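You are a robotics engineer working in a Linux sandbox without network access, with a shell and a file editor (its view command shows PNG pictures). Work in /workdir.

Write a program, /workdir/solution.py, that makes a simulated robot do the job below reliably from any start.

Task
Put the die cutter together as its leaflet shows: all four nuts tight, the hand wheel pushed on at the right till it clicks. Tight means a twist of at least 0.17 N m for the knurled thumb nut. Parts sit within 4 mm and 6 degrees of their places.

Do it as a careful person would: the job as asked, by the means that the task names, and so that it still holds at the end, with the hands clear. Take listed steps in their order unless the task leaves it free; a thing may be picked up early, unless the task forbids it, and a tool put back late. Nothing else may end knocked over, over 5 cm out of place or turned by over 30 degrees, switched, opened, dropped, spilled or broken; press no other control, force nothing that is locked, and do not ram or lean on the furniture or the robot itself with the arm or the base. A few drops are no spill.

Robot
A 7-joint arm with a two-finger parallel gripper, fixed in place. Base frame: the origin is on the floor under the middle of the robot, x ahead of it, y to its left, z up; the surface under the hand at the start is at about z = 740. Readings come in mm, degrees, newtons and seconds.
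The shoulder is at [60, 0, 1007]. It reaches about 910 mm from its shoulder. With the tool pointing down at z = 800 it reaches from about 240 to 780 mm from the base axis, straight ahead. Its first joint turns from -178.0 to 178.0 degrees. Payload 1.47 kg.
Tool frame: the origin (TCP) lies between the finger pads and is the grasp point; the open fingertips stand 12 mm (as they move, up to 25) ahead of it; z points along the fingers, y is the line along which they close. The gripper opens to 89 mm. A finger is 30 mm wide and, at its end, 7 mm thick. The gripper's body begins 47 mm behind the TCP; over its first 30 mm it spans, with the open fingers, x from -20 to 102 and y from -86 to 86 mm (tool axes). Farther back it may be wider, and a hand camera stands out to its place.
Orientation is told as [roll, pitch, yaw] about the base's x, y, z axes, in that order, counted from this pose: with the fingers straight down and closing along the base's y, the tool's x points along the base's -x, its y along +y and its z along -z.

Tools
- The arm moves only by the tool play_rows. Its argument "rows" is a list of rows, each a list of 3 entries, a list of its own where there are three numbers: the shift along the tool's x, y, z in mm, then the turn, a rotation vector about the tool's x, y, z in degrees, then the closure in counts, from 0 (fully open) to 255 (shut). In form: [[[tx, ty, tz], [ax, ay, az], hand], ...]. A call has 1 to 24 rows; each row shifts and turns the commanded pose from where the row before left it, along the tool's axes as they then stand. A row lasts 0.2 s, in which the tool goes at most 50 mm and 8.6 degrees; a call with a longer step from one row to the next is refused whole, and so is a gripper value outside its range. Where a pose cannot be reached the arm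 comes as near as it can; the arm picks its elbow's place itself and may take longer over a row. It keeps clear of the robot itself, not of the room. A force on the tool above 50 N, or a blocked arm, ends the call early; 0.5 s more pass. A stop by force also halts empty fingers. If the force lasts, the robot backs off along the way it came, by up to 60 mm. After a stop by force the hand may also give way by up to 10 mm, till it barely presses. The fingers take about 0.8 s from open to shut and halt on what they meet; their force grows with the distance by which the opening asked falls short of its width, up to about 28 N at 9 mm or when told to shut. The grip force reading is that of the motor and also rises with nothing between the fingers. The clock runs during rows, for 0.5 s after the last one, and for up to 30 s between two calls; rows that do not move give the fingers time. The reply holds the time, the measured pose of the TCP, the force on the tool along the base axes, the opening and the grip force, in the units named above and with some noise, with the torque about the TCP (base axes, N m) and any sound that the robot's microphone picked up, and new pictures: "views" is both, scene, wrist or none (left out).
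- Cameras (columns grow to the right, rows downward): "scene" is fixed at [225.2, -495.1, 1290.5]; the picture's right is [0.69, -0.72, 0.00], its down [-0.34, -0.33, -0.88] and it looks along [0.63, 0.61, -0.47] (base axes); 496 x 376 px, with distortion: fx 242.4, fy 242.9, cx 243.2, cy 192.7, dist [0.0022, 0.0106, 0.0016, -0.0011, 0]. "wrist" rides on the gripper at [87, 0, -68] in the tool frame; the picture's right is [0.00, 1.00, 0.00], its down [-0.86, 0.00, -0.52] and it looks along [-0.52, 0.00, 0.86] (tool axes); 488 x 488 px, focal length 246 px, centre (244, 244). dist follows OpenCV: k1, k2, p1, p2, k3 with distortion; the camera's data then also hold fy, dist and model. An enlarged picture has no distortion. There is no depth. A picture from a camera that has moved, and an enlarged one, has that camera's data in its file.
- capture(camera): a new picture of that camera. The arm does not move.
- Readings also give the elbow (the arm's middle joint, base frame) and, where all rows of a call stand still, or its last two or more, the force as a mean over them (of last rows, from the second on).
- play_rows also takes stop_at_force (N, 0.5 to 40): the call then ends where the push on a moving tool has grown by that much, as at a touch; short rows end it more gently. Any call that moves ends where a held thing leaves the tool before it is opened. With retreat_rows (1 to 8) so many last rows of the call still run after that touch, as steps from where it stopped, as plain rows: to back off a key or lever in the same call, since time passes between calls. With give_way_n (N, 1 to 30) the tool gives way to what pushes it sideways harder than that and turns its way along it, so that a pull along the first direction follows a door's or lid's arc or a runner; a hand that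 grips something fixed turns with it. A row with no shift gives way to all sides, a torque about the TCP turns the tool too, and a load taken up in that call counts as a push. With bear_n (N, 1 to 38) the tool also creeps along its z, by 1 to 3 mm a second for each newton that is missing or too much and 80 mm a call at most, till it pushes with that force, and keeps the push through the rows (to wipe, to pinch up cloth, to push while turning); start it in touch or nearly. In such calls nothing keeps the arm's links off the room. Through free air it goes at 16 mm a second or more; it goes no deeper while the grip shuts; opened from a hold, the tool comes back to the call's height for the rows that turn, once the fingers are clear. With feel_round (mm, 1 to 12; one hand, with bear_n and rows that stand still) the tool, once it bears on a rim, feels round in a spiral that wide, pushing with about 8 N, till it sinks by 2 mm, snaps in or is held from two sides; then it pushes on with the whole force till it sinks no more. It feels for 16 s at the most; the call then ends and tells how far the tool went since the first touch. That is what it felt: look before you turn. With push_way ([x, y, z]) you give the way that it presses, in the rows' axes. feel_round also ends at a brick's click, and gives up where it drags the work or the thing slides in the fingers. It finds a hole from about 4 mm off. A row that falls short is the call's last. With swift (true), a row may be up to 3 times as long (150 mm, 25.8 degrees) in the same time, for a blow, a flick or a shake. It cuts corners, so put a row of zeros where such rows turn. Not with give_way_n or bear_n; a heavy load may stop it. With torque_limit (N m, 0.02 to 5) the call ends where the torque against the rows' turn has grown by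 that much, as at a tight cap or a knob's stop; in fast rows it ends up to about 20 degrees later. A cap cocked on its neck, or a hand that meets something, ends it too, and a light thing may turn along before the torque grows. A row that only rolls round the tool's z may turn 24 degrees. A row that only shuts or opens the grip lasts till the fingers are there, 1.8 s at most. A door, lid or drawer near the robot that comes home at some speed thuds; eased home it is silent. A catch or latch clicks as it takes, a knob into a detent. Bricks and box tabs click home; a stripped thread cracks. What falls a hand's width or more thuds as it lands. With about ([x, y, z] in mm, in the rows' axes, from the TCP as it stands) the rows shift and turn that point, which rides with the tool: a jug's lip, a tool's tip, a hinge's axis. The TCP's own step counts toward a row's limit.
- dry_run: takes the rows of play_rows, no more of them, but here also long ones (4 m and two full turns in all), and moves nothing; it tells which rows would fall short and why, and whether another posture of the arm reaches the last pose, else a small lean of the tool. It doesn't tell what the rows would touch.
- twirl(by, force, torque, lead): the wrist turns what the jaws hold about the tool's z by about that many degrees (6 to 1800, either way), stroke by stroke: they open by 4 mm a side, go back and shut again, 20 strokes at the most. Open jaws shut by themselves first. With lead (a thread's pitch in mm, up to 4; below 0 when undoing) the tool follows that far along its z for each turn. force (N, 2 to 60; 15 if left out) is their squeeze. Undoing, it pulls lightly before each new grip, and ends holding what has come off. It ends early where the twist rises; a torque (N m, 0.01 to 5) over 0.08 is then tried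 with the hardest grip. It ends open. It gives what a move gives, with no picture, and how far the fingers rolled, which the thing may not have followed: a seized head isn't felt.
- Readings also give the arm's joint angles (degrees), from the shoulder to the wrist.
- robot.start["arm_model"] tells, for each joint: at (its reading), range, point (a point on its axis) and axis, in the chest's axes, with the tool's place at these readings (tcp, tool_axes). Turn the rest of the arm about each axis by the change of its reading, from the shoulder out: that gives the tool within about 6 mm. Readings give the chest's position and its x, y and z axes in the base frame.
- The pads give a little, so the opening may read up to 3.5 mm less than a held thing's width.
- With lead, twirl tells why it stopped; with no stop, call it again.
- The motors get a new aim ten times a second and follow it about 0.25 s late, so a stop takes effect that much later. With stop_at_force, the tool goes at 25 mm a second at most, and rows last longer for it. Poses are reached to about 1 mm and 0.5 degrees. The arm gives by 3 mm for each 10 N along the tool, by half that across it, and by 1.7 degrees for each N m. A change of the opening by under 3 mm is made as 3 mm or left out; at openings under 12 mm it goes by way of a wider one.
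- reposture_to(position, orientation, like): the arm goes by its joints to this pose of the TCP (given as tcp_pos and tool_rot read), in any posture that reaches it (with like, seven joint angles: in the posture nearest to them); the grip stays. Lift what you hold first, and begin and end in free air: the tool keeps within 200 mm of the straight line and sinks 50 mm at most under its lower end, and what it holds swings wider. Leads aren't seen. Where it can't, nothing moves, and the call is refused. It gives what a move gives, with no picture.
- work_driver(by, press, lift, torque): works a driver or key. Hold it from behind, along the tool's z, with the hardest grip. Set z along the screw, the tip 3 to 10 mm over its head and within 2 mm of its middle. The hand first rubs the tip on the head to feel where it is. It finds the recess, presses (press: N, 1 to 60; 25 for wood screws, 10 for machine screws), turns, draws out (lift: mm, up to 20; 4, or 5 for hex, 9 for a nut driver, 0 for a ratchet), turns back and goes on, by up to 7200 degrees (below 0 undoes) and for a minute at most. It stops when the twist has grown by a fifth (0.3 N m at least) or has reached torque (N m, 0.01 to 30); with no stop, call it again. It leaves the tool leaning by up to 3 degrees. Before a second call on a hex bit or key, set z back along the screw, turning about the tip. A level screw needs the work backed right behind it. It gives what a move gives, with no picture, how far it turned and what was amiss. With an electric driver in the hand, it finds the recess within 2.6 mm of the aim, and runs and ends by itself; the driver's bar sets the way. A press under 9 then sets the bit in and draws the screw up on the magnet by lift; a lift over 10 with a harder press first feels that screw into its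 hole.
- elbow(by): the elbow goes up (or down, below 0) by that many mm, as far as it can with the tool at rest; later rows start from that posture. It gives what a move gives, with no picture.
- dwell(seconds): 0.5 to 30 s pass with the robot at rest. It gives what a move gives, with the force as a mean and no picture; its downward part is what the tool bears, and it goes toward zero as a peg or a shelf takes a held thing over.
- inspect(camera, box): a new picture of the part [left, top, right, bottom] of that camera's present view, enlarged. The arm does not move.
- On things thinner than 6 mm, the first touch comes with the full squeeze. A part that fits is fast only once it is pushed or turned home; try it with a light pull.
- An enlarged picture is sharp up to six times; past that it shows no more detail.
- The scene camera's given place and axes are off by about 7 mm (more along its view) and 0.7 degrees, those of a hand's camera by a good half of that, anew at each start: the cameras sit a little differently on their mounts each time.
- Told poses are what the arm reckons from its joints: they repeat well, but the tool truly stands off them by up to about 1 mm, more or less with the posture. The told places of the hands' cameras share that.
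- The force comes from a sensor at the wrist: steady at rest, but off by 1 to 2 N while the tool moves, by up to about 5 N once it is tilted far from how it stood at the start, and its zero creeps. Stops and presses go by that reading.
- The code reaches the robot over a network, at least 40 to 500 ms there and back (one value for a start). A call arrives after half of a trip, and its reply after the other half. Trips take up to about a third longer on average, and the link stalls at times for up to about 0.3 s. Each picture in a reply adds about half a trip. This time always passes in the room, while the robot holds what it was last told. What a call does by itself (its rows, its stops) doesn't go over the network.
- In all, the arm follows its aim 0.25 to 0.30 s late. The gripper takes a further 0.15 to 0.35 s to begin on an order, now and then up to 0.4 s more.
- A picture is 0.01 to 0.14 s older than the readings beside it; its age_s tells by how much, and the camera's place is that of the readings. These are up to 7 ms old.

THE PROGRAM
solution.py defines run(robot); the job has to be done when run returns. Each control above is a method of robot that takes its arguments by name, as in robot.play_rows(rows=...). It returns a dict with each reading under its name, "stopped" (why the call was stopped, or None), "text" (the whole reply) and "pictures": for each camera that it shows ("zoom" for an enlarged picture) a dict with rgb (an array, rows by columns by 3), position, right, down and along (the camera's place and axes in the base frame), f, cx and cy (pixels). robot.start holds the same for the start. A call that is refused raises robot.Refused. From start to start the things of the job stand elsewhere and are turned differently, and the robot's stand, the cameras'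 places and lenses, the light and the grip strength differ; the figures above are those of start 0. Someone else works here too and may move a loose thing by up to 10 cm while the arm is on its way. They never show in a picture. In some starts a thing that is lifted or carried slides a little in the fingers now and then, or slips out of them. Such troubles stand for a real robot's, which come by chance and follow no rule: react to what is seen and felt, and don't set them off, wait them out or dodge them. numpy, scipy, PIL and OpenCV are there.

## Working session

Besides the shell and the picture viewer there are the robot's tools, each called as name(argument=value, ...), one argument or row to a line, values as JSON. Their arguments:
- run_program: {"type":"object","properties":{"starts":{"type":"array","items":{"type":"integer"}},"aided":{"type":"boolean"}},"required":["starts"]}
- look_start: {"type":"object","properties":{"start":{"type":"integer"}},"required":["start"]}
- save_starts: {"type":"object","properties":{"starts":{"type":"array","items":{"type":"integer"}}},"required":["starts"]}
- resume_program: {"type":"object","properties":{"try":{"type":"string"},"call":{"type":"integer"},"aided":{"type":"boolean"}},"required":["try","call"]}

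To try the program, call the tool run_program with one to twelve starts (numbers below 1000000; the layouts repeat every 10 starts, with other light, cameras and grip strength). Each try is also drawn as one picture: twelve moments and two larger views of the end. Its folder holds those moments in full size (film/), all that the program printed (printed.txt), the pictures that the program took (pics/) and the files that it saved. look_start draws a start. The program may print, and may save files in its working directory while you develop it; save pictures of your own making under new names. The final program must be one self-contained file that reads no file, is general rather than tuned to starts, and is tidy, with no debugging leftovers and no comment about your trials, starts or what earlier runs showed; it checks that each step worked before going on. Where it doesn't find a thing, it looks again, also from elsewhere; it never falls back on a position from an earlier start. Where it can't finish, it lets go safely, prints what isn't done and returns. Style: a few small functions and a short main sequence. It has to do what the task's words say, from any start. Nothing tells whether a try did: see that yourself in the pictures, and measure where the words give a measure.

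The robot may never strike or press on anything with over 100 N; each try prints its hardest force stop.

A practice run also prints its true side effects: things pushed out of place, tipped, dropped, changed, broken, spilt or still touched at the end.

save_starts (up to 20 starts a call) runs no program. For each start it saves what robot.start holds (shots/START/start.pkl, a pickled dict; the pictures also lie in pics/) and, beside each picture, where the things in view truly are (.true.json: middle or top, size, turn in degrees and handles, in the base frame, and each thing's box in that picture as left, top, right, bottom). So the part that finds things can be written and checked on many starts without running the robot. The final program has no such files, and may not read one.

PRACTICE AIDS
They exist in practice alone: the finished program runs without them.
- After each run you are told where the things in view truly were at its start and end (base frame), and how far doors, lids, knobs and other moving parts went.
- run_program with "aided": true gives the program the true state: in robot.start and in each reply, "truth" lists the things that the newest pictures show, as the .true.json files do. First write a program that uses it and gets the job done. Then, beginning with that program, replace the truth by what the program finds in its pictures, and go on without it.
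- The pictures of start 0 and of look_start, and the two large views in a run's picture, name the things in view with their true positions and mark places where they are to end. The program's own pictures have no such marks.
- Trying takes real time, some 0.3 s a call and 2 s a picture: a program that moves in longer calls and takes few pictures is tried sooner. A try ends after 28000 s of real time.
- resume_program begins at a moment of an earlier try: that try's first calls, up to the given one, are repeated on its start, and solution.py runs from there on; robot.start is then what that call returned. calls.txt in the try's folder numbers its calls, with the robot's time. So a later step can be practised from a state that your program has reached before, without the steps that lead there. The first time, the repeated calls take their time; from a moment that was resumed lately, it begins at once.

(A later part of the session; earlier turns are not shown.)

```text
truly, at the end (base frame, mm): tall bearing block middle [706.0, 149.0, 763.0], turned 83.0 degrees; tall bearing block middle [680.0, 23.0, 763.0], turned 175.0 degrees; short bearing block middle [619.0, 182.0, 764.0], turned -22.0 degrees; short bearing block middle [445.0, 179.0, 758.0], turned 11.0 degrees; bearing cap middle [651.0, 424.0, 754.0], turned -172.0 degrees; bearing cap middle [749.0, 372.0, 754.0], turned 138.0 degrees; cutting plate middle [684.0, 267.0, 759.0], turned -90.0 degrees; top bridge middle [605.0, 548.0, 753.0], turned -56.0 degrees; black drive roller middle [673.0, -124.0, 762.0], turned -1.0 degrees; steel top roller middle [738.0, -118.0, 762.0], turned -1.0 degrees; hand wheel middle [601.0, -126.0, 775.0], turned -73.0 degrees; knurled thumb nut middle [362.0, 4.0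, 747.0], turned 79.0 degrees; knurled thumb nut middle [532.0, -103.0, 755.0], turned 89.0 degrees; knurled thumb nut middle [465.0, -83.0, 747.0], turned 120.0 degrees; knurled thumb nut middle [448.0, -129.0, 747.0], turned -24.0 degrees; narrow parts board middle [638.0, -126.0, 745.0], turned -91.0 degrees
.3 104.7 950. ] [  0.   0. 106.] -> [425.3, 105.6, 950.3] [0.0, 0.0, 106.2] None [18.0, -16.0, -1.7, 136.3, -0.6, 59.7, 90.4] 8.5
go [359.4 234.  950. ] [  0.   0. 128.] -> [359.0, 234.2, 950.2] [-0.1, 0.3, 128.2] None [28.3, -16.4, 9.2, 136.5, 2.7, 59.7, 87.7] 10.1
go [250.  329.1 950. ] [  0.   0. 150.] -> [249.9, 330.0, 949.6] [-0.1, 0.4, 150.0] None [41.3, -16.8, 17.7, 136.4, 5.4, 59.7, 85.6] 11.7
go [350.6 570.2 950. ] [  0.   0. -27.] -> [350.8, 570.8, 950.3] [-0.2, 0.0, -26.9] None [46.1, 38.5, 26.6, 69.0, -16.7, 76.3, -81.5] 17.1
go [479.9 483.  950. ] [  0.   0. -41.] -> [479.3, 484.4, 949.7] [-0.2, 0.0, -41.0] None [34.7, 37.8, 22.4, 69.2, -13.9, 75.8, -82.7] 18.7
go [584.3 367.1 950. ] [  0.   0. -55.] -> [584.0, 368.2, 949.6] [0.0, 0.2, -54.8] None [23.2, 37.0, 18.2, 69.6, -11.0, 75.1, -84.5] 20.3
go [657.5 229.4 950. ] [  0.   0. -69.] -> [657.6, 230.1, 950.0] [-0.1, 0.0, -68.8] None [12.1, 36.5, 13.7, 69.5, -8.3, 75.0, -85.8] 21.9
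go [695.2  78.  950. ] [  0.   0. -83.] -> [695.9, 79.0, 949.7] [0.0, -0.2, -83.0] None [1.2, 36.1, 9.1, 69.7, -5.8, 74.6, -86.9] 24.4
go [695.2 -78.  950. ] [  0.   0. -97.] -> [695.5, -76.5, 950.1] [0.0, 0.1, -96.7] None [-10.0, 35.8, 4.7, 69.9, -2.7, 74.4, -88.7] 26.1
go [ 657.5 -229.4  950. ] [   0.    0. -111.] -> [657.7, -228.3, 950.1] [0.1, 0.0, -111.0] None [-21.0, 35.4, 0.1, 70.3, 0.0, 74.2, -89.8] 27.8
go [ 584.3 -367.1  950. ] [   0.    0. -125.] -> [585.2, -365.6, 949.7] [0.1, -0.2, -124.8] None [-31.8, 35.6, -4.5, 70.3, 2.6, 74.2, -91.4] 29.5
BASE [568.  84. 800.]
go [568.   82.5 966.9] [  0.   0. -90.] -> [568.8, 82.3, 967.2] [-0.1, -0.1, -90.1] None [-4.4, 9.1, 14.6, 106.1, -2.6, 65.2, -78.8] 33.3
go [568.  153.2 951.9] [  0. -25. -90.] -> [568.5, 152.5, 952.6] [0.4, -24.9, -90.2] None [12.2, 21.1, 16.8, 93.6, -28.3, 80.2, -52.8] 36.8
go [566.5  84.  966.9] [  0.   0. 180.] -> [566.4, 84.9, 966.8] [0.0, -0.2, 179.8] None [3.4, 8.6, 6.5, 106.6, -1.1, 65.1, 10.5] 41.0
go [509.5  84.  956.3] [  0.  20. 180.] -> [509.0, 85.2, 956.4] [-0.2, 20.2, 179.9] None [4.1, -14.0, 7.7, 140.4, -3.8, 33.8, 14.8] 43.6
go [568.   85.5 966.9] [ 0.  0. 90.] -> [568.0, 86.1, 966.7] [-0.1, 0.2, 89.9] None [0.5, 8.8, 9.8, 106.5, -1.8, 64.8, 101.1] 47.9
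go [568.   14.8 951.9] [  0. -25.  90.] -> [568.5, 16.6, 952.6] [-0.4, -25.0, 90.0] None [-13.0, 10.1, 5.0, 109.1, 26.2, 66.4, 70.2] 50.5
go [ 548.   84. 1000.] [  0. -20.  40.] -> [547.6, 84.2, 999.9] [-0.1, -20.2, 40.1] None [-5.6, -7.9, 11.1, 125.7, 17.7, 46.6, 135.0] 53.8

start 17: the program ran to its end; ended at 55 s after 34 calls; force stops 0; side effects: none; picture: runs/008_start17/film.png
truly, at the start (base frame, mm): tall bearing block middle [409.0, 130.0, 763.0], turned -56.0 degrees; tall bearing block middle [493.0, -133.0, 763.0], turned 56.0 degrees; short bearing block middle [769.0, -12.0, 758.0], turned -80.0 degrees; short bearing block middle [384.0, 304.0, 758.0], turned -28.0 degrees; bearing cap middle [602.0, 362.0, 754.0], turned -71.0 degrees; bearing cap middle [490.0, 140.0, 746.0], turned 145.0 degrees; cutting plate middle [752.0, 178.0, 759.0], turned -87.0 degrees; top bridge middle [812.0, 324.0, 761.0], turned -144.0 degrees; black drive roller middle [704.0, -268.0, 762.0], turned 0.0 degrees; steel top roller middle [770.0, -261.0, 762.0], turned 0.0 degrees; hand wheel middle [633.0, -270.0, 775.0], turned -73.0 degrees; knurled thumb nut middle [495.0, -29.0, 747.0], turned 94.0 degrees; knurled thumb nut middle [363.0, -131.0, 747.0], turned 128.0 degrees; knurled thumb nut middle [424.0, -166.0, 747.0], turned 138.0 degrees; knurled thumb nut middle [508.0, -287.0, 747.0], turned -71.0 degrees
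truly, at the end (base frame, mm): tall bearing block middle [409.0, 130.0, 763.0], turned -56.0 degrees; tall bearing block middle [493.0, -133.0, 763.0], turned 56.0 degrees; short bearing block middle [769.0, -12.0, 758.0], turned -80.0 degrees; short bearing block middle [384.0, 304.0, 758.0], turned -28.0 degrees; bearing cap middle [602.0, 362.0, 754.0], turned -71.0 degrees; bearing cap middle [490.0, 140.0, 746.0], turned 145.0 degrees; cutting plate middle [752.0, 178.0, 759.0], turned -87.0 degrees; top bridge middle [812.0, 324.0, 761.0], turned -144.0 degrees; black drive roller middle [704.0, -268.0, 762.0], turned 0.0 degrees; steel top roller middle [770.0, -261.0, 762.0], turned 0.0 degrees; hand wheel middle [633.0, -270.0, 775.0], turned -73.0 degrees; knurled thumb nut middle [495.0, -29.0, 747.0], turned 94.0 degrees; knurled thumb nut middle [363.0, -131.0, 747.0], turned 128.0 degrees; knurled thumb nut middle [424.0, -166.0, 747.0], turned 138.0 degrees; knurled thumb nut middle [508.0, -287.0, 747.0], turned -71.0 degrees; narrow parts board middle [670.0, -270.0, 745.0], turned -90.0 degrees
 [425.3 104.7 950. ] [  0.   0. 106.] -> [425.0, 104.8, 949.8] [0.0, 0.3, 106.2] None [18.5, -16.2, -2.2, 136.5, -1.0, 59.6, 90.7] 8.9
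go [359.4 234.  950. ] [  0.   0. 128.] -> [359.8, 233.1, 950.0] [0.0, -0.3, 128.0] None [28.8, -16.3, 8.4, 136.5, 3.1, 59.7, 87.3] 11.2
go [250.  329.1 950. ] [  0.   0. 150.] -> [250.0, 328.9, 950.4] [0.1, 0.1, 150.2] None [41.9, -16.8, 16.9, 136.3, 5.4, 60.1, 85.2] 12.8
go [350.6 570.2 950. ] [  0.   0. -27.] -> [351.7, 570.0, 950.0] [-0.2, -0.1, -26.9] None [46.2, 38.4, 26.2, 69.0, -16.5, 76.4, -81.6] 18.3
go [479.9 483.  950. ] [  0.   0. -41.] -> [479.6, 483.8, 949.1] [-0.1, 0.5, -40.7] None [34.5, 37.6, 22.3, 69.5, -13.3, 75.4, -83.3] 19.8
go [584.3 367.1 950. ] [  0.   0. -55.] -> [584.6, 368.3, 950.5] [0.1, 0.1, -54.8] None [23.4, 36.8, 17.9, 69.8, -10.8, 74.9, -84.5] 21.4
go [657.5 229.4 950. ] [  0.   0. -69.] -> [657.9, 229.8, 949.7] [0.1, 0.0, -69.0] None [12.2, 36.3, 13.4, 69.8, -8.1, 74.6, -85.8] 22.9
go [695.2  78.  950. ] [  0.   0. -83.] -> [696.3, 79.5, 949.9] [0.1, -0.1, -82.7] None [1.3, 36.1, 9.0, 69.7, -5.6, 74.5, -87.3] 24.5
go [695.2 -78.  950. ] [  0.   0. -97.] -> [696.9, -77.1, 950.1] [-0.1, 0.3, -96.9] None [-9.9, 36.1, 4.5, 69.3, -2.5, 74.8, -88.7] 26.0
go [ 657.5 -229.4  950. ] [   0.    0. -111.] -> [659.1, -227.3, 950.2] [0.1, 0.0, -111.0] None [-20.7, 35.7, -0.1, 69.9, 0.0, 74.4, -89.8] 28.4
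go [ 584.3 -367.1  950. ] [   0.    0. -125.] -> [585.2, -365.4, 950.1] [0.1, 0.0, -124.9] None [-31.7, 35.5, -4.7, 70.3, 2.9, 74.2, -91.4] 30.1
BASE [612. -20. 800.]
go [612.  -21.5 966.9] [  0.   0. -90.] -> [612.7, -20.1, 966.7] [0.1, -0.3, -90.2] None [-8.1, 16.0, 7.1, 96.9, -2.5, 67.1, -90.2] 32.6
go [612.   49.2 951.9] [  0. -25. -90.] -> [612.0, 49.2, 951.2] [0.0, -24.9, -90.1] None [8.5, 21.4, 7.4, 93.4, -27.7, 74.4, -64.7] 36.7
go [610.5 -20.  966.9] [  0.   0. 180.] -> [610.3, -18.9, 967.1] [0.1, 0.1, 179.8] None [0.4, 15.5, -2.6, 97.4, 0.6, 67.1, -2.2] 41.6
go [553.5 -20.  956.3] [  0.  20. 180.] -> [554.0, -19.7, 956.8] [-0.2, 20.2, 179.8] None [0.4, -6.9, -2.9, 133.5, 1.2, 33.2, -3.4] 43.9
go [612.  -18.5 966.9] [ 0.  0. 90.] -> [612.3, -17.5, 966.8] [0.1, -0.1, 90.2] None [2.2, 16.0, -4.6, 96.8, 1.5, 67.4, 87.0] 48.1
go [612.  -89.2 951.9] [  0. -25.  90.] -> [612.8, -87.5, 951.3] [0.1, -25.1, 90.2] None [-14.6, 24.0, -4.7, 89.3, 26.1, 77.3, 62.4] 51.4
go [ 592.  -20. 1000.] [  0. -20.  40.] -> [591.9, -18.5, 999.5] [-0.1, -20.2, 40.2] None [-1.3, 1.0, -5.8, 115.3, 19.0, 51.2, 122.4] 55.3

start 11: the program ran to its end; ended at 75 s after 34 calls; force stops 0; side effects: none; picture: runs/008_start11/film.png
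truly, at the start (base frame, mm): tall bearing block middle [405.0, -161.0, 763.0], turned -78.0 degrees; tall bearing block middle [371.0, 166.0, 763.0], turned 120.0 degrees; short bearing block middle [775.0, -54.0, 758.0], turned -158.0 degrees; short bearing block middle [571.0, 298.0, 766.0], turned 37.0 degrees; bearing cap middle [766.0, 38.0, 746.0], turned 144.0 degrees; bearing cap middle [669.0, 397.0, 752.0], turned 30.0 degrees; cutting plate middle [735.0, 170.0, 759.0], turned -90.0 degrees; top bridge middle [828.0, 307.0, 760.0], turned -21.0 degrees; black drive roller middle [720.0, -220.0, 762.0], turned -6.0 degrees; steel top roller middle [785.0, -219.0, 762.0], turned -6.0 degrees; hand wheel middle [648.0, -214.0, 775.0], turned -79.0 degrees; knurled thumb nut middle [492.0, -34.0, 747.0], turned 43.0 degrees; knurled thumb nut middle [442.0, -232.0, 747.0], turned 128.0 degrees; knurled thumb nut middle [454.0, -310.0, 747.0], turned -55.0 degrees; knurled thumb nut middle [552.0, -286.0, 755.0], turned 152.0 degrees
truly, at the end (base frame, mm): tall bearing block middle [405.0, -161.0, 763.0], turned -78.0 degrees; tall bearing block middle [371.0, 166.0, 763.0], turned 120.0 degrees; short bearing block middle [775.0, -54.0, 758.0], turned -158.0 degrees; short bearing block middle [571.0, 298.0, 766.0], turned 37.0 degrees; bearing cap middle [766.0, 38.0, 746.0], turned 144.0 degrees; bearing cap middle [669.0, 397.0, 752.0], turned 30.0 degrees; cutting plate middle [735.0, 170.0, 759.0], turned -90.0 degrees; top bridge middle [828.0, 307.0, 760.0], turned -21.0 degrees; black drive roller middle [720.0, -220.0, 762.0], turned -6.0 degrees; steel top roller middle [785.0, -219.0, 762.0], turned -6.0 degrees; hand wheel middle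 [648.0, -214.0, 775.0], turned -79.0 degrees; knurled thumb nut middle [492.0, -34.0, 747.0], turned 43.0 degrees; knurled thumb nut middle [442.0, -232.0, 747.0], turned 128.0 degrees; knurled thumb nut middle [454.0, -310.0, 747.0], turned -55.0 degrees; knurled thumb nut middle [552.0, -286.0, 755.0], turned 152.0 degrees; narrow parts board middle [685.0, -218.0, 745.0], turned -96.0 degrees
 104.7 950. ] [  0.   0. 106.] -> [425.0, 105.0, 950.3] [0.1, 0.3, 106.1] None [17.3, -16.1, -1.0, 136.4, -0.7, 59.8, 90.5] 14.2
go [359.4 234.  950. ] [  0.   0. 128.] -> [359.7, 233.6, 949.8] [-0.2, 0.1, 128.0] None [30.6, -16.4, 6.9, 136.7, 2.1, 59.4, 88.2] 17.0
go [250.  329.1 950. ] [  0.   0. 150.] -> [249.8, 329.4, 950.0] [-0.1, 0.2, 150.1] None [41.2, -17.0, 17.8, 136.5, 5.7, 59.7, 85.3] 19.1
go [350.6 570.2 950. ] [  0.   0. -27.] -> [350.3, 570.7, 950.0] [-0.2, 0.1, -27.0] None [44.7, 39.0, 28.9, 69.0, -18.1, 76.6, -80.7] 25.7
go [479.9 483.  950. ] [  0.   0. -41.] -> [479.2, 484.1, 949.9] [-0.1, 0.1, -41.0] None [34.7, 37.6, 22.3, 69.5, -13.7, 75.6, -82.8] 28.5
go [584.3 367.1 950. ] [  0.   0. -55.] -> [584.1, 368.2, 950.2] [0.0, -0.1, -54.7] None [23.4, 36.9, 17.9, 69.6, -11.1, 75.1, -84.5] 31.2
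go [657.5 229.4 950. ] [  0.   0. -69.] -> [657.4, 230.9, 950.1] [-0.1, 0.0, -68.9] None [12.3, 36.5, 13.5, 69.6, -8.3, 74.9, -85.6] 33.2
go [695.2  78.  950. ] [  0.   0. -83.] -> [695.4, 80.9, 950.7] [0.0, 0.1, -82.7] None [1.3, 36.0, 9.2, 69.7, -5.5, 74.6, -87.1] 36.0
go [695.2 -78.  950. ] [  0.   0. -97.] -> [695.7, -76.1, 949.9] [0.1, 0.0, -97.1] None [-9.8, 35.6, 4.5, 70.2, -2.8, 74.2, -88.2] 38.2
go [ 657.5 -229.4  950. ] [   0.    0. -111.] -> [658.2, -227.5, 949.9] [0.2, -0.2, -111.0] None [-20.7, 35.3, -0.1, 70.5, -0.2, 73.9, -89.7] 40.4
go [ 584.3 -367.1  950. ] [   0.    0. -125.] -> [585.8, -364.9, 949.2] [0.2, 0.1, -124.8] None [-31.8, 35.5, -4.5, 70.5, 2.8, 73.9, -91.5] 43.1
BASE [608. -20. 800.]
go [608.  -21.5 966.9] [  0.   0. -90.] -> [608.6, -20.4, 967.1] [0.1, -0.4, -90.2] None [-10.6, 15.2, 9.8, 98.0, -3.3, 66.8, -89.7] 46.1
go [608.   49.2 951.9] [  0. -25. -90.] -> [608.4, 49.5, 951.4] [0.1, -25.1, -89.8] None [6.2, 20.8, 10.3, 94.4, -28.9, 74.5, -64.0] 51.2
go [606.5 -20.  966.9] [  0.   0. 180.] -> [607.1, -19.4, 966.9] [0.1, 0.1, 180.0] None [-2.1, 14.8, 0.2, 98.3, -0.2, 66.8, -1.9] 57.3
go [549.5 -20.  956.3] [  0.  20. 180.] -> [549.5, -19.6, 955.7] [0.1, 19.9, -179.6] None [-2.5, -7.6, 0.0, 134.3, 1.5, 33.4, -4.0] 61.0
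go [608.  -18.5 966.9] [ 0.  0. 90.] -> [608.2, -17.1, 966.5] [0.0, 0.2, 90.1] None [-0.6, 15.0, -1.3, 98.1, 0.2, 66.9, 88.0] 66.2
go [608.  -89.2 951.9] [  0. -25.  90.] -> [608.5, -88.7, 952.6] [-0.4, -24.9, 90.1] None [-17.1, 22.6, -1.9, 91.1, 25.2, 76.0, 62.8] 70.0
go [ 588.  -20. 1000.] [  0. -20.  40.] -> [588.1, -19.1, 999.4] [-0.1, -20.0, 40.1] None [-4.6, 0.4, -2.5, 116.0, 18.8, 51.3, 122.6] 74.2
```

```bash
cd /workdir; grep BASE runs/0*/printed.txt
```

```text
runs/008_start0/printed.txt:BASE [568.  32. 800.]
runs/008_start1/printed.txt:BASE [612. -20. 800.]
runs/008_start11/printed.txt:BASE [608. -20. 800.]
runs/008_start17/printed.txt:BASE [612. -20. 800.]
runs/008_start2/printed.txt:BASE [612.  76. 800.]
runs/008_start3/printed.txt:BASE [612.  80. 800.]
runs/008_start4/printed.txt:BASE [568. -68. 800.]
runs/008_start5/printed.txt:BASE [568. -20. 800.]
runs/008_start6/printed.txt:BASE [564. 132. 800.]
runs/008_start7/printed.txt:BASE [612. -20. 800.]
runs/008_start8/printed.txt:BASE [568.  32. 800.]
runs/008_start9/printed.txt:BASE [568.  84. 800.]
```

```bash
cd /workdir && ls -la . dev runs tmp | head -100 && cat dev/lib0.py && cat dev/vis0.py
```

```text
.:
total 40
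drwxr-xr-x  8 agent agent 4096 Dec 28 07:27 .
drwxr-xr-x 22 root  root  4096 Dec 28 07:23 ..
drwxr-xr-x  2 agent agent 4096 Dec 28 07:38 dev
drwxr-xr-x  2 agent agent 4096 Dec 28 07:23 pics
drwxr-xr-x 20 agent agent 4096 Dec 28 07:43 runs
drwxr-xr-x 22 agent agent 4096 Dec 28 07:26 shots
-rw-r--r--  1 agent agent 5868 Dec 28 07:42 solution.py
drwxr-xr-x  3 agent agent 4096 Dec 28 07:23 start0
drwxr-xr-x  2 agent agent 4096 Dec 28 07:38 tmp

dev:
total 40
drwxr-xr-x 2 agent agent 4096 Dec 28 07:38 .
drwxr-xr-x 8 agent agent 4096 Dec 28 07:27 ..
-rw-r--r-- 1 agent agent 2613 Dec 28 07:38 cal0.py
-rw-r--r-- 1 agent agent 3107 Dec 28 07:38 cal1.py
-rw-r--r-- 1 agent agent  893 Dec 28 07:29 geo.py
-rw-r--r-- 1 agent agent 4089 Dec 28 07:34 lib0.py
-rw-r--r-- 1 agent agent  688 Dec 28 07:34 logm.py
-rw-r--r-- 1 agent agent  741 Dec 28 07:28 mont.py
-rw-r--r-- 1 agent agent 4512 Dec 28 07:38 vis0.py

runs:
total 80
drwxr-xr-x 20 agent agent 4096 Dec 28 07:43 .
drwxr-xr-x  8 agent agent 4096 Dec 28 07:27 ..
drwxr-xr-x  3 agent agent 4096 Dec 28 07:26 002_start1
drwxr-xr-x  4 agent agent 4096 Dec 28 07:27 003_start0
drwxr-xr-x  4 agent agent 4096 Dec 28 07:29 004_start0
drwxr-xr-x  4 agent agent 4096 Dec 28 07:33 005_start0
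drwxr-xr-x  4 agent agent 4096 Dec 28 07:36 006_start0
drwxr-xr-x  4 agent agent 4096 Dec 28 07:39 007_start0
drwxr-xr-x  4 agent agent 4096 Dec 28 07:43 008_start0
drwxr-xr-x  4 agent agent 4096 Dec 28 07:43 008_start1
drwxr-xr-x  4 agent agent 4096 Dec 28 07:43 008_start11
drwxr-xr-x  4 agent agent 4096 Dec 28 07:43 008_start17
drwxr-xr-x  4 agent agent 4096 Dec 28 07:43 008_start2
drwxr-xr-x  4 agent agent 4096 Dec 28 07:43 008_start3
drwxr-xr-x  4 agent agent 4096 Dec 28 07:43 008_start4
drwxr-xr-x  4 agent agent 4096 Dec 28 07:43 008_start5
drwxr-xr-x  4 agent agent 4096 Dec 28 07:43 008_start6
drwxr-xr-x  4 agent agent 4096 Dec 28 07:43 008_start7
drwxr-xr-x  4 agent agent 4096 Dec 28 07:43 008_start8
drwxr-xr-x  4 agent agent 4096 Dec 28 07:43 008_start9

tmp:
total 12236
drwxr-xr-x 2 agent agent    4096 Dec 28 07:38 .
drwxr-xr-x 8 agent agent    4096 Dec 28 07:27 ..
-rw-r--r-- 1 agent agent     440 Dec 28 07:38 cal0.pkl
-rw-r--r-- 1 agent agent 3352484 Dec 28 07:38 m.png
-rw-r--r-- 1 agent agent 1902653 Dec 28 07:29 m2.png
-rw-r--r-- 1 agent agent 3358799 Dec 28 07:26 s0.png
-rw-r--r-- 1 agent agent 2005842 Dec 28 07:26 w0.png
-rw-r--r-- 1 agent agent 1887268 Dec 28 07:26 w1.png
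import numpy as np, cv2, pickle
from scipy.spatial.transform import Rotation as Rot
R0 = np.diag([-1.0, 1.0, -1.0])
def rot_of(rpy): return Rot.from_euler('xyz', rpy, degrees=True).as_matrix() @ R0
def rpy_of(R): return Rot.from_matrix(R @ R0.T).as_euler('xyz', degrees=True)
class Arm:
    def __init__(s, robot):
        s.r = robot; s.last = robot.start
        s.p = np.array(robot.start['tcp_pos'], float); s.R = rot_of(robot.start['tool_rot']); s.hand = 0
    def rows(s, p, R, step=48, turn=8.0):
        def split(p, R):
            ax = np.cross([0, 0, -1], R[:, 2]); n = np.linalg.norm(ax)
            sw = ax / max(n, 1e-9) * np.degrees(np.arctan2(n, -R[2, 2]))
            F = Rot.from_rotvec(-sw, degrees=True).as_matrix() @ R @ R0.T
            az = np.degrees(np.arctan2(p[1], p[0] - 60))
            return np.r_[p, sw, (np.degrees(np.arctan2(F[1, 0], F[0, 0])) - az) % 360 + az]
        a, b = split(s.p, s.R), split(p, R)
        n = max(1, int(np.ceil(max(np.linalg.norm(p - s.p) / step, np.linalg.norm((b - a)[3:]) / turn))))
        out = []; pk, Rk = s.p, s.R
        for k in range(1, n + 1):
            q = a + (b - a) * k / n
            Rn = (Rot.from_rotvec(q[3:6], degrees=True) * Rot.from_euler('z', q[6], degrees=True)).as_matrix() @ R0
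            out.append([(Rk.T @ (q[:3] - pk)).tolist(), Rot.from_matrix(Rk.T @ Rn).as_rotvec(degrees=True).tolist(), int(s.hand)])
            pk, Rk = q[:3], Rn
        return out
    def go(s, p, R=None, views='none', step=48, turn=8.0, **kw):
        p = np.array(p, float); R = s.R if R is None else R
        rows = s.rows(p, R, step, turn)
        for i in range(0, len(rows), 24):
            s.last = s.r.play_rows(rows=rows[i:i+24], views=views if i + 24 >= len(rows) else 'none', **kw)
        s.p, s.R = p, R
        print('go', p.round(1), rpy_of(R).round(1), '->', s.last['tcp_pos'], s.last['tool_rot'], s.last['stopped'], s.last['joint angles'], s.last['t'])
        if not s.last['stopped'] and np.linalg.norm(p - s.last['tcp_pos']) > 8: raise RuntimeError('short')
        return s.last
def proj(pic, P):
    d = np.array(P, float) - pic['position']
    z = d @ pic['along']
    return np.array([pic['cx'] + pic['f'] * (d @ pic['right']) / z, pic['cy'] + pic['f'] * (d @ pic['down']) / z]), z
CAM_P = np.array([87., 0, -68]); CAM_R = np.array([[0, 1, 0], [-0.8547, 0, -0.5192], [-0.5192, 0, 0.8547]]).T
def wrist_cam(r):
    R = rot_of(r['tool_rot']); C = R @ CAM_R
    return dict(position=np.array(r['tcp_pos']) + R @ CAM_P, right=C[:, 0], down=C[:, 1], along=C[:, 2], f=245.8, cx=244, cy=244)
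LOG = []
def zoom(a, P, mm, tag='', camera='wrist'):
    pic = wrist_cam(a.last) if camera == 'wrist' else a.r.start['pictures']['scene']
    c, z = proj(pic, P); h = min(244, max(30, pic['f'] * mm / z / 2))
    H, W = (488, 488) if camera == 'wrist' else (376, 496)
    c = np.clip(c, h, [W - h, H - h])
    r = a.r.inspect(camera=camera, box=[float(c[0]-h), float(c[1]-h), float(c[0]+h), float(c[1]+h)])
    LOG.append(dict(tag=tag, pic=r['pictures']['zoom'], last={k: v for k, v in a.last.items() if k != 'pictures'}, truth=r.get('truth'), keys=list(r.keys())))
    return r
def save(): pickle.dump(LOG, open('log.pkl', 'wb'))
def aim(a, P, yaw, dist, tilt=0, off=20):
    """camera at dist from P, which lies off degrees from the tool's z"""
    R = Rot.from_euler('z', yaw, degrees=True).as_matrix() @ R0 @ Rot.from_euler('y', -tilt, degrees=True).as_matrix()
    d = R @ np.array([-np.sin(np.radians(off)), 0, np.cos(np.radians(off))])
    return a.go(np.array(P) - d * dist - R @ CAM_P, R)
def home(a, p=(500, 0, 1000), yaw=180):
    a.last = a.r.reposture_to(position=list(p), orientation=[0, 0, yaw], like=[0, 0, 0, 110, 0, 70, 180 - yaw])
    a.p = np.array(p, float); a.R = rot_of([0, 0, yaw]); print(a.last['text'])
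def sync(a):
    a.p = np.array(a.last['tcp_pos']); a.R = rot_of(a.last['tool_rot'])
def grip(a, h, n=1):
    a.hand = h
    a.last = a.r.play_rows(rows=[[[0,0,0],[0,0,0],h]]*n, views='none')
    print('grip', h, a.last['width'], a.last['grasp_force'], a.last['t']); return a.last
import numpy as np, cv2
from scipy.spatial.transform import Rotation as Rot
def frame(p=(0,0,0), R=np.eye(3)):
    T=np.eye(4);T[:3,:3]=R;T[:3,3]=p;return T
def turn(axis,deg): return frame(R=Rot.from_euler(axis,deg,degrees=True).as_matrix())
def apply(T,P): return P@T[:3,:3].T+T[:3,3]
def nudge(d): return frame(d[:3],Rot.from_rotvec(d[3:]).as_matrix())
def unit(v): return v/np.maximum(np.linalg.norm(v,axis=-1,keepdims=True),1e-9)
inv=np.linalg.inv
def line(a,b,step=2.5):
    a,b=np.array(a,float),np.array(b,float);n=max(1,int(np.linalg.norm(b-a)/step))
    s=(np.arange(n)+.5)[:,None]/n
    return np.hstack([a+(b-a)*s,np.tile(unit(b-a),(n,1))])
def ring(c,r,axis=2,step=1.5):
    a=np.linspace(0,2*np.pi,max(12,int(2*np.pi*r/step)),endpoint=False)[:,None]
    u,v=np.eye(3)[(axis+1)%3],np.eye(3)[(axis+2)%3]
    return np.hstack([c+r*(np.cos(a)*u+np.sin(a)*v),np.cos(a)*v-np.sin(a)*u])
def box_wires(lo,hi):
    out=[]
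    for k in range(3):
        for i in (lo,hi):
            for j in (lo,hi):
                a=np.zeros(3);a[(k+1)%3]=i[(k+1)%3];a[(k+2)%3]=j[(k+2)%3];b=a.copy();a[k]=lo[k];b[k]=hi[k]
                out.append(line(a,b))
    return np.vstack(out)
class Model:
    def __init__(s,boxes=(),rods=(),wires=None):
        s.boxes=[(np.array(a,float),np.array(b,float)) for a,b in boxes]
        s.rods=[(np.array(c,float),r,ax,l) for c,r,ax,l in rods]
        s.wires=np.vstack(wires)
    def outline(s,eye):
        out=[s.wires]
        for c,r,ax,l in s.rods:
            e=np.eye(3)[ax];d=eye-c;d=d-e*(d@e);n=np.linalg.norm(d);u=d/n;v=np.cross(e,u);k=min(r/n,1)
            for sg in (1,-1):
                q=c+r*(k*u+sg*np.sqrt(1-k*k)*v);out.append(line(q-e*l/2,q+e*l/2))
        return np.vstack(out)
    def hides(s,P,eye,grow=-0.25):
        D=eye-P;D=np.where(np.abs(D)<1e-9,1e-9,D);hid=np.zeros(len(P),bool)
        for lo,hi in s.boxes:
            a,b=(lo-grow-P)/D,(hi+grow-P)/D
            hid|=np.maximum(np.minimum(a,b).max(1),0)<np.minimum(np.maximum(a,b).min(1),1)
        for c,r,ax,l in s.rods:
            o=[k for k in range(3) if k!=ax];Q=P-c
            A=(D[:,o]**2).sum(1);B=(Q[:,o]*D[:,o]).sum(1);disc=B*B-A*((Q[:,o]**2).sum(1)-(r+grow)**2)
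            root=np.sqrt(np.maximum(disc,0));a,b=(-l/2-grow-Q[:,ax])/D[:,ax],(l/2+grow-Q[:,ax])/D[:,ax]
            hid|=np.maximum.reduce([(-B-root)/A,np.minimum(a,b),0*a])<np.minimum.reduce([(-B+root)/A,np.maximum(a,b),0*a+1])
        return hid
class View:
    def __init__(s,pic,mount=np.eye(4)):
        s.told=frame(pic['position'],Rot.from_matrix(np.column_stack([pic['right'],pic['down'],pic['along']])).as_matrix())
        s.cam=s.told@mount;s.f=pic['f'];s.c=np.array([pic['cx'],pic['cy']])-.5;s.rgb=pic['rgb']
        s.img=cv2.GaussianBlur(pic['rgb'].astype(np.float32),(0,0),0.8)
    def project(s,P):
        Q=(P-s.cam[:3,3])@s.cam[:3,:3];return s.c+s.f*Q[...,:2]/np.maximum(Q[...,2:],1)
    def colour(s,P):
        uv=s.project(P).astype(np.float32)
        return cv2.remap(s.img,uv.reshape(len(P),-1,2),None,cv2.INTER_LINEAR,borderMode=cv2.BORDER_REPLICATE).reshape(P.shape)
    def inside(s,P,m=3):
        uv=s.project(P);return ((uv>m)&(uv<np.array(s.img.shape[1::-1])-1-m)).all(-1)
def edges(view,model,T,reach,sel=None):
    eye=view.cam[:3,3];e=apply(inv(T),eye);W=model.outline(e)
    ok=~model.hides(W[:,:3],e);P=apply(T,W[:,:3]);D=W[:,3:]@T[:3,:3].T
    N=np.cross(D,unit(P-eye));ok&=view.inside(P)&(np.linalg.norm(N,axis=1)>.2)
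    idx=np.nonzero(ok)[0];P,D,N=P[ok],D[ok],unit(N[ok])
    px=np.linalg.norm(P.mean(0)-eye)/view.f
    n=int(reach/px*1.4)+3;s=np.arange(-n,n+1)*px*.7
    Q=P[:,None]+N[:,None]*s[:,None]
    prof=sum(view.colour(Q+D[:,None]*k*px) for k in (-1.5,0,1.5))/3
    g=np.linalg.norm(prof[:,2:]-prof[:,:-2],axis=2)/(prof[:,1:-1].mean(2)+40);s=s[1:-1]
    peak=(g[:,1:-1]>=g[:,:-2])&(g[:,1:-1]>g[:,2:])
    val=np.where(peak,np.sqrt(g[:,1:-1]),0)*np.exp(-.5*(s[1:-1]/reach*1.5)**2)
    k=val.argmax(1)+1;i=np.arange(len(P));a,b,c=g[i,k-1],g[i,k],g[i,k+1]
    off=s[k]+np.clip((a-c)/np.minimum(2*(a-2*b+c),-1e-9),-.5,.5)*px*.7
    return P,N,off,np.clip((b-.03)/.08,0,1)*(val.max(1)>0),idx,px
def draw(view,model,T,scale=2,img=None):
    im=cv2.resize(view.rgb,None,fx=scale,fy=scale,interpolation=cv2.INTER_CUBIC) if img is None else img
    e=apply(inv(T),view.cam[:3,3]);W=model.outline(e);W=W[~model.hides(W[:,:3],e)]
    for u in (view.project(apply(T,W[:,:3]))+.5)*scale-.5: cv2.circle(im,(int(u[0]*16),int(u[1]*16)),16,(255,0,255),-1,cv2.LINE_AA,4)
    return im
```

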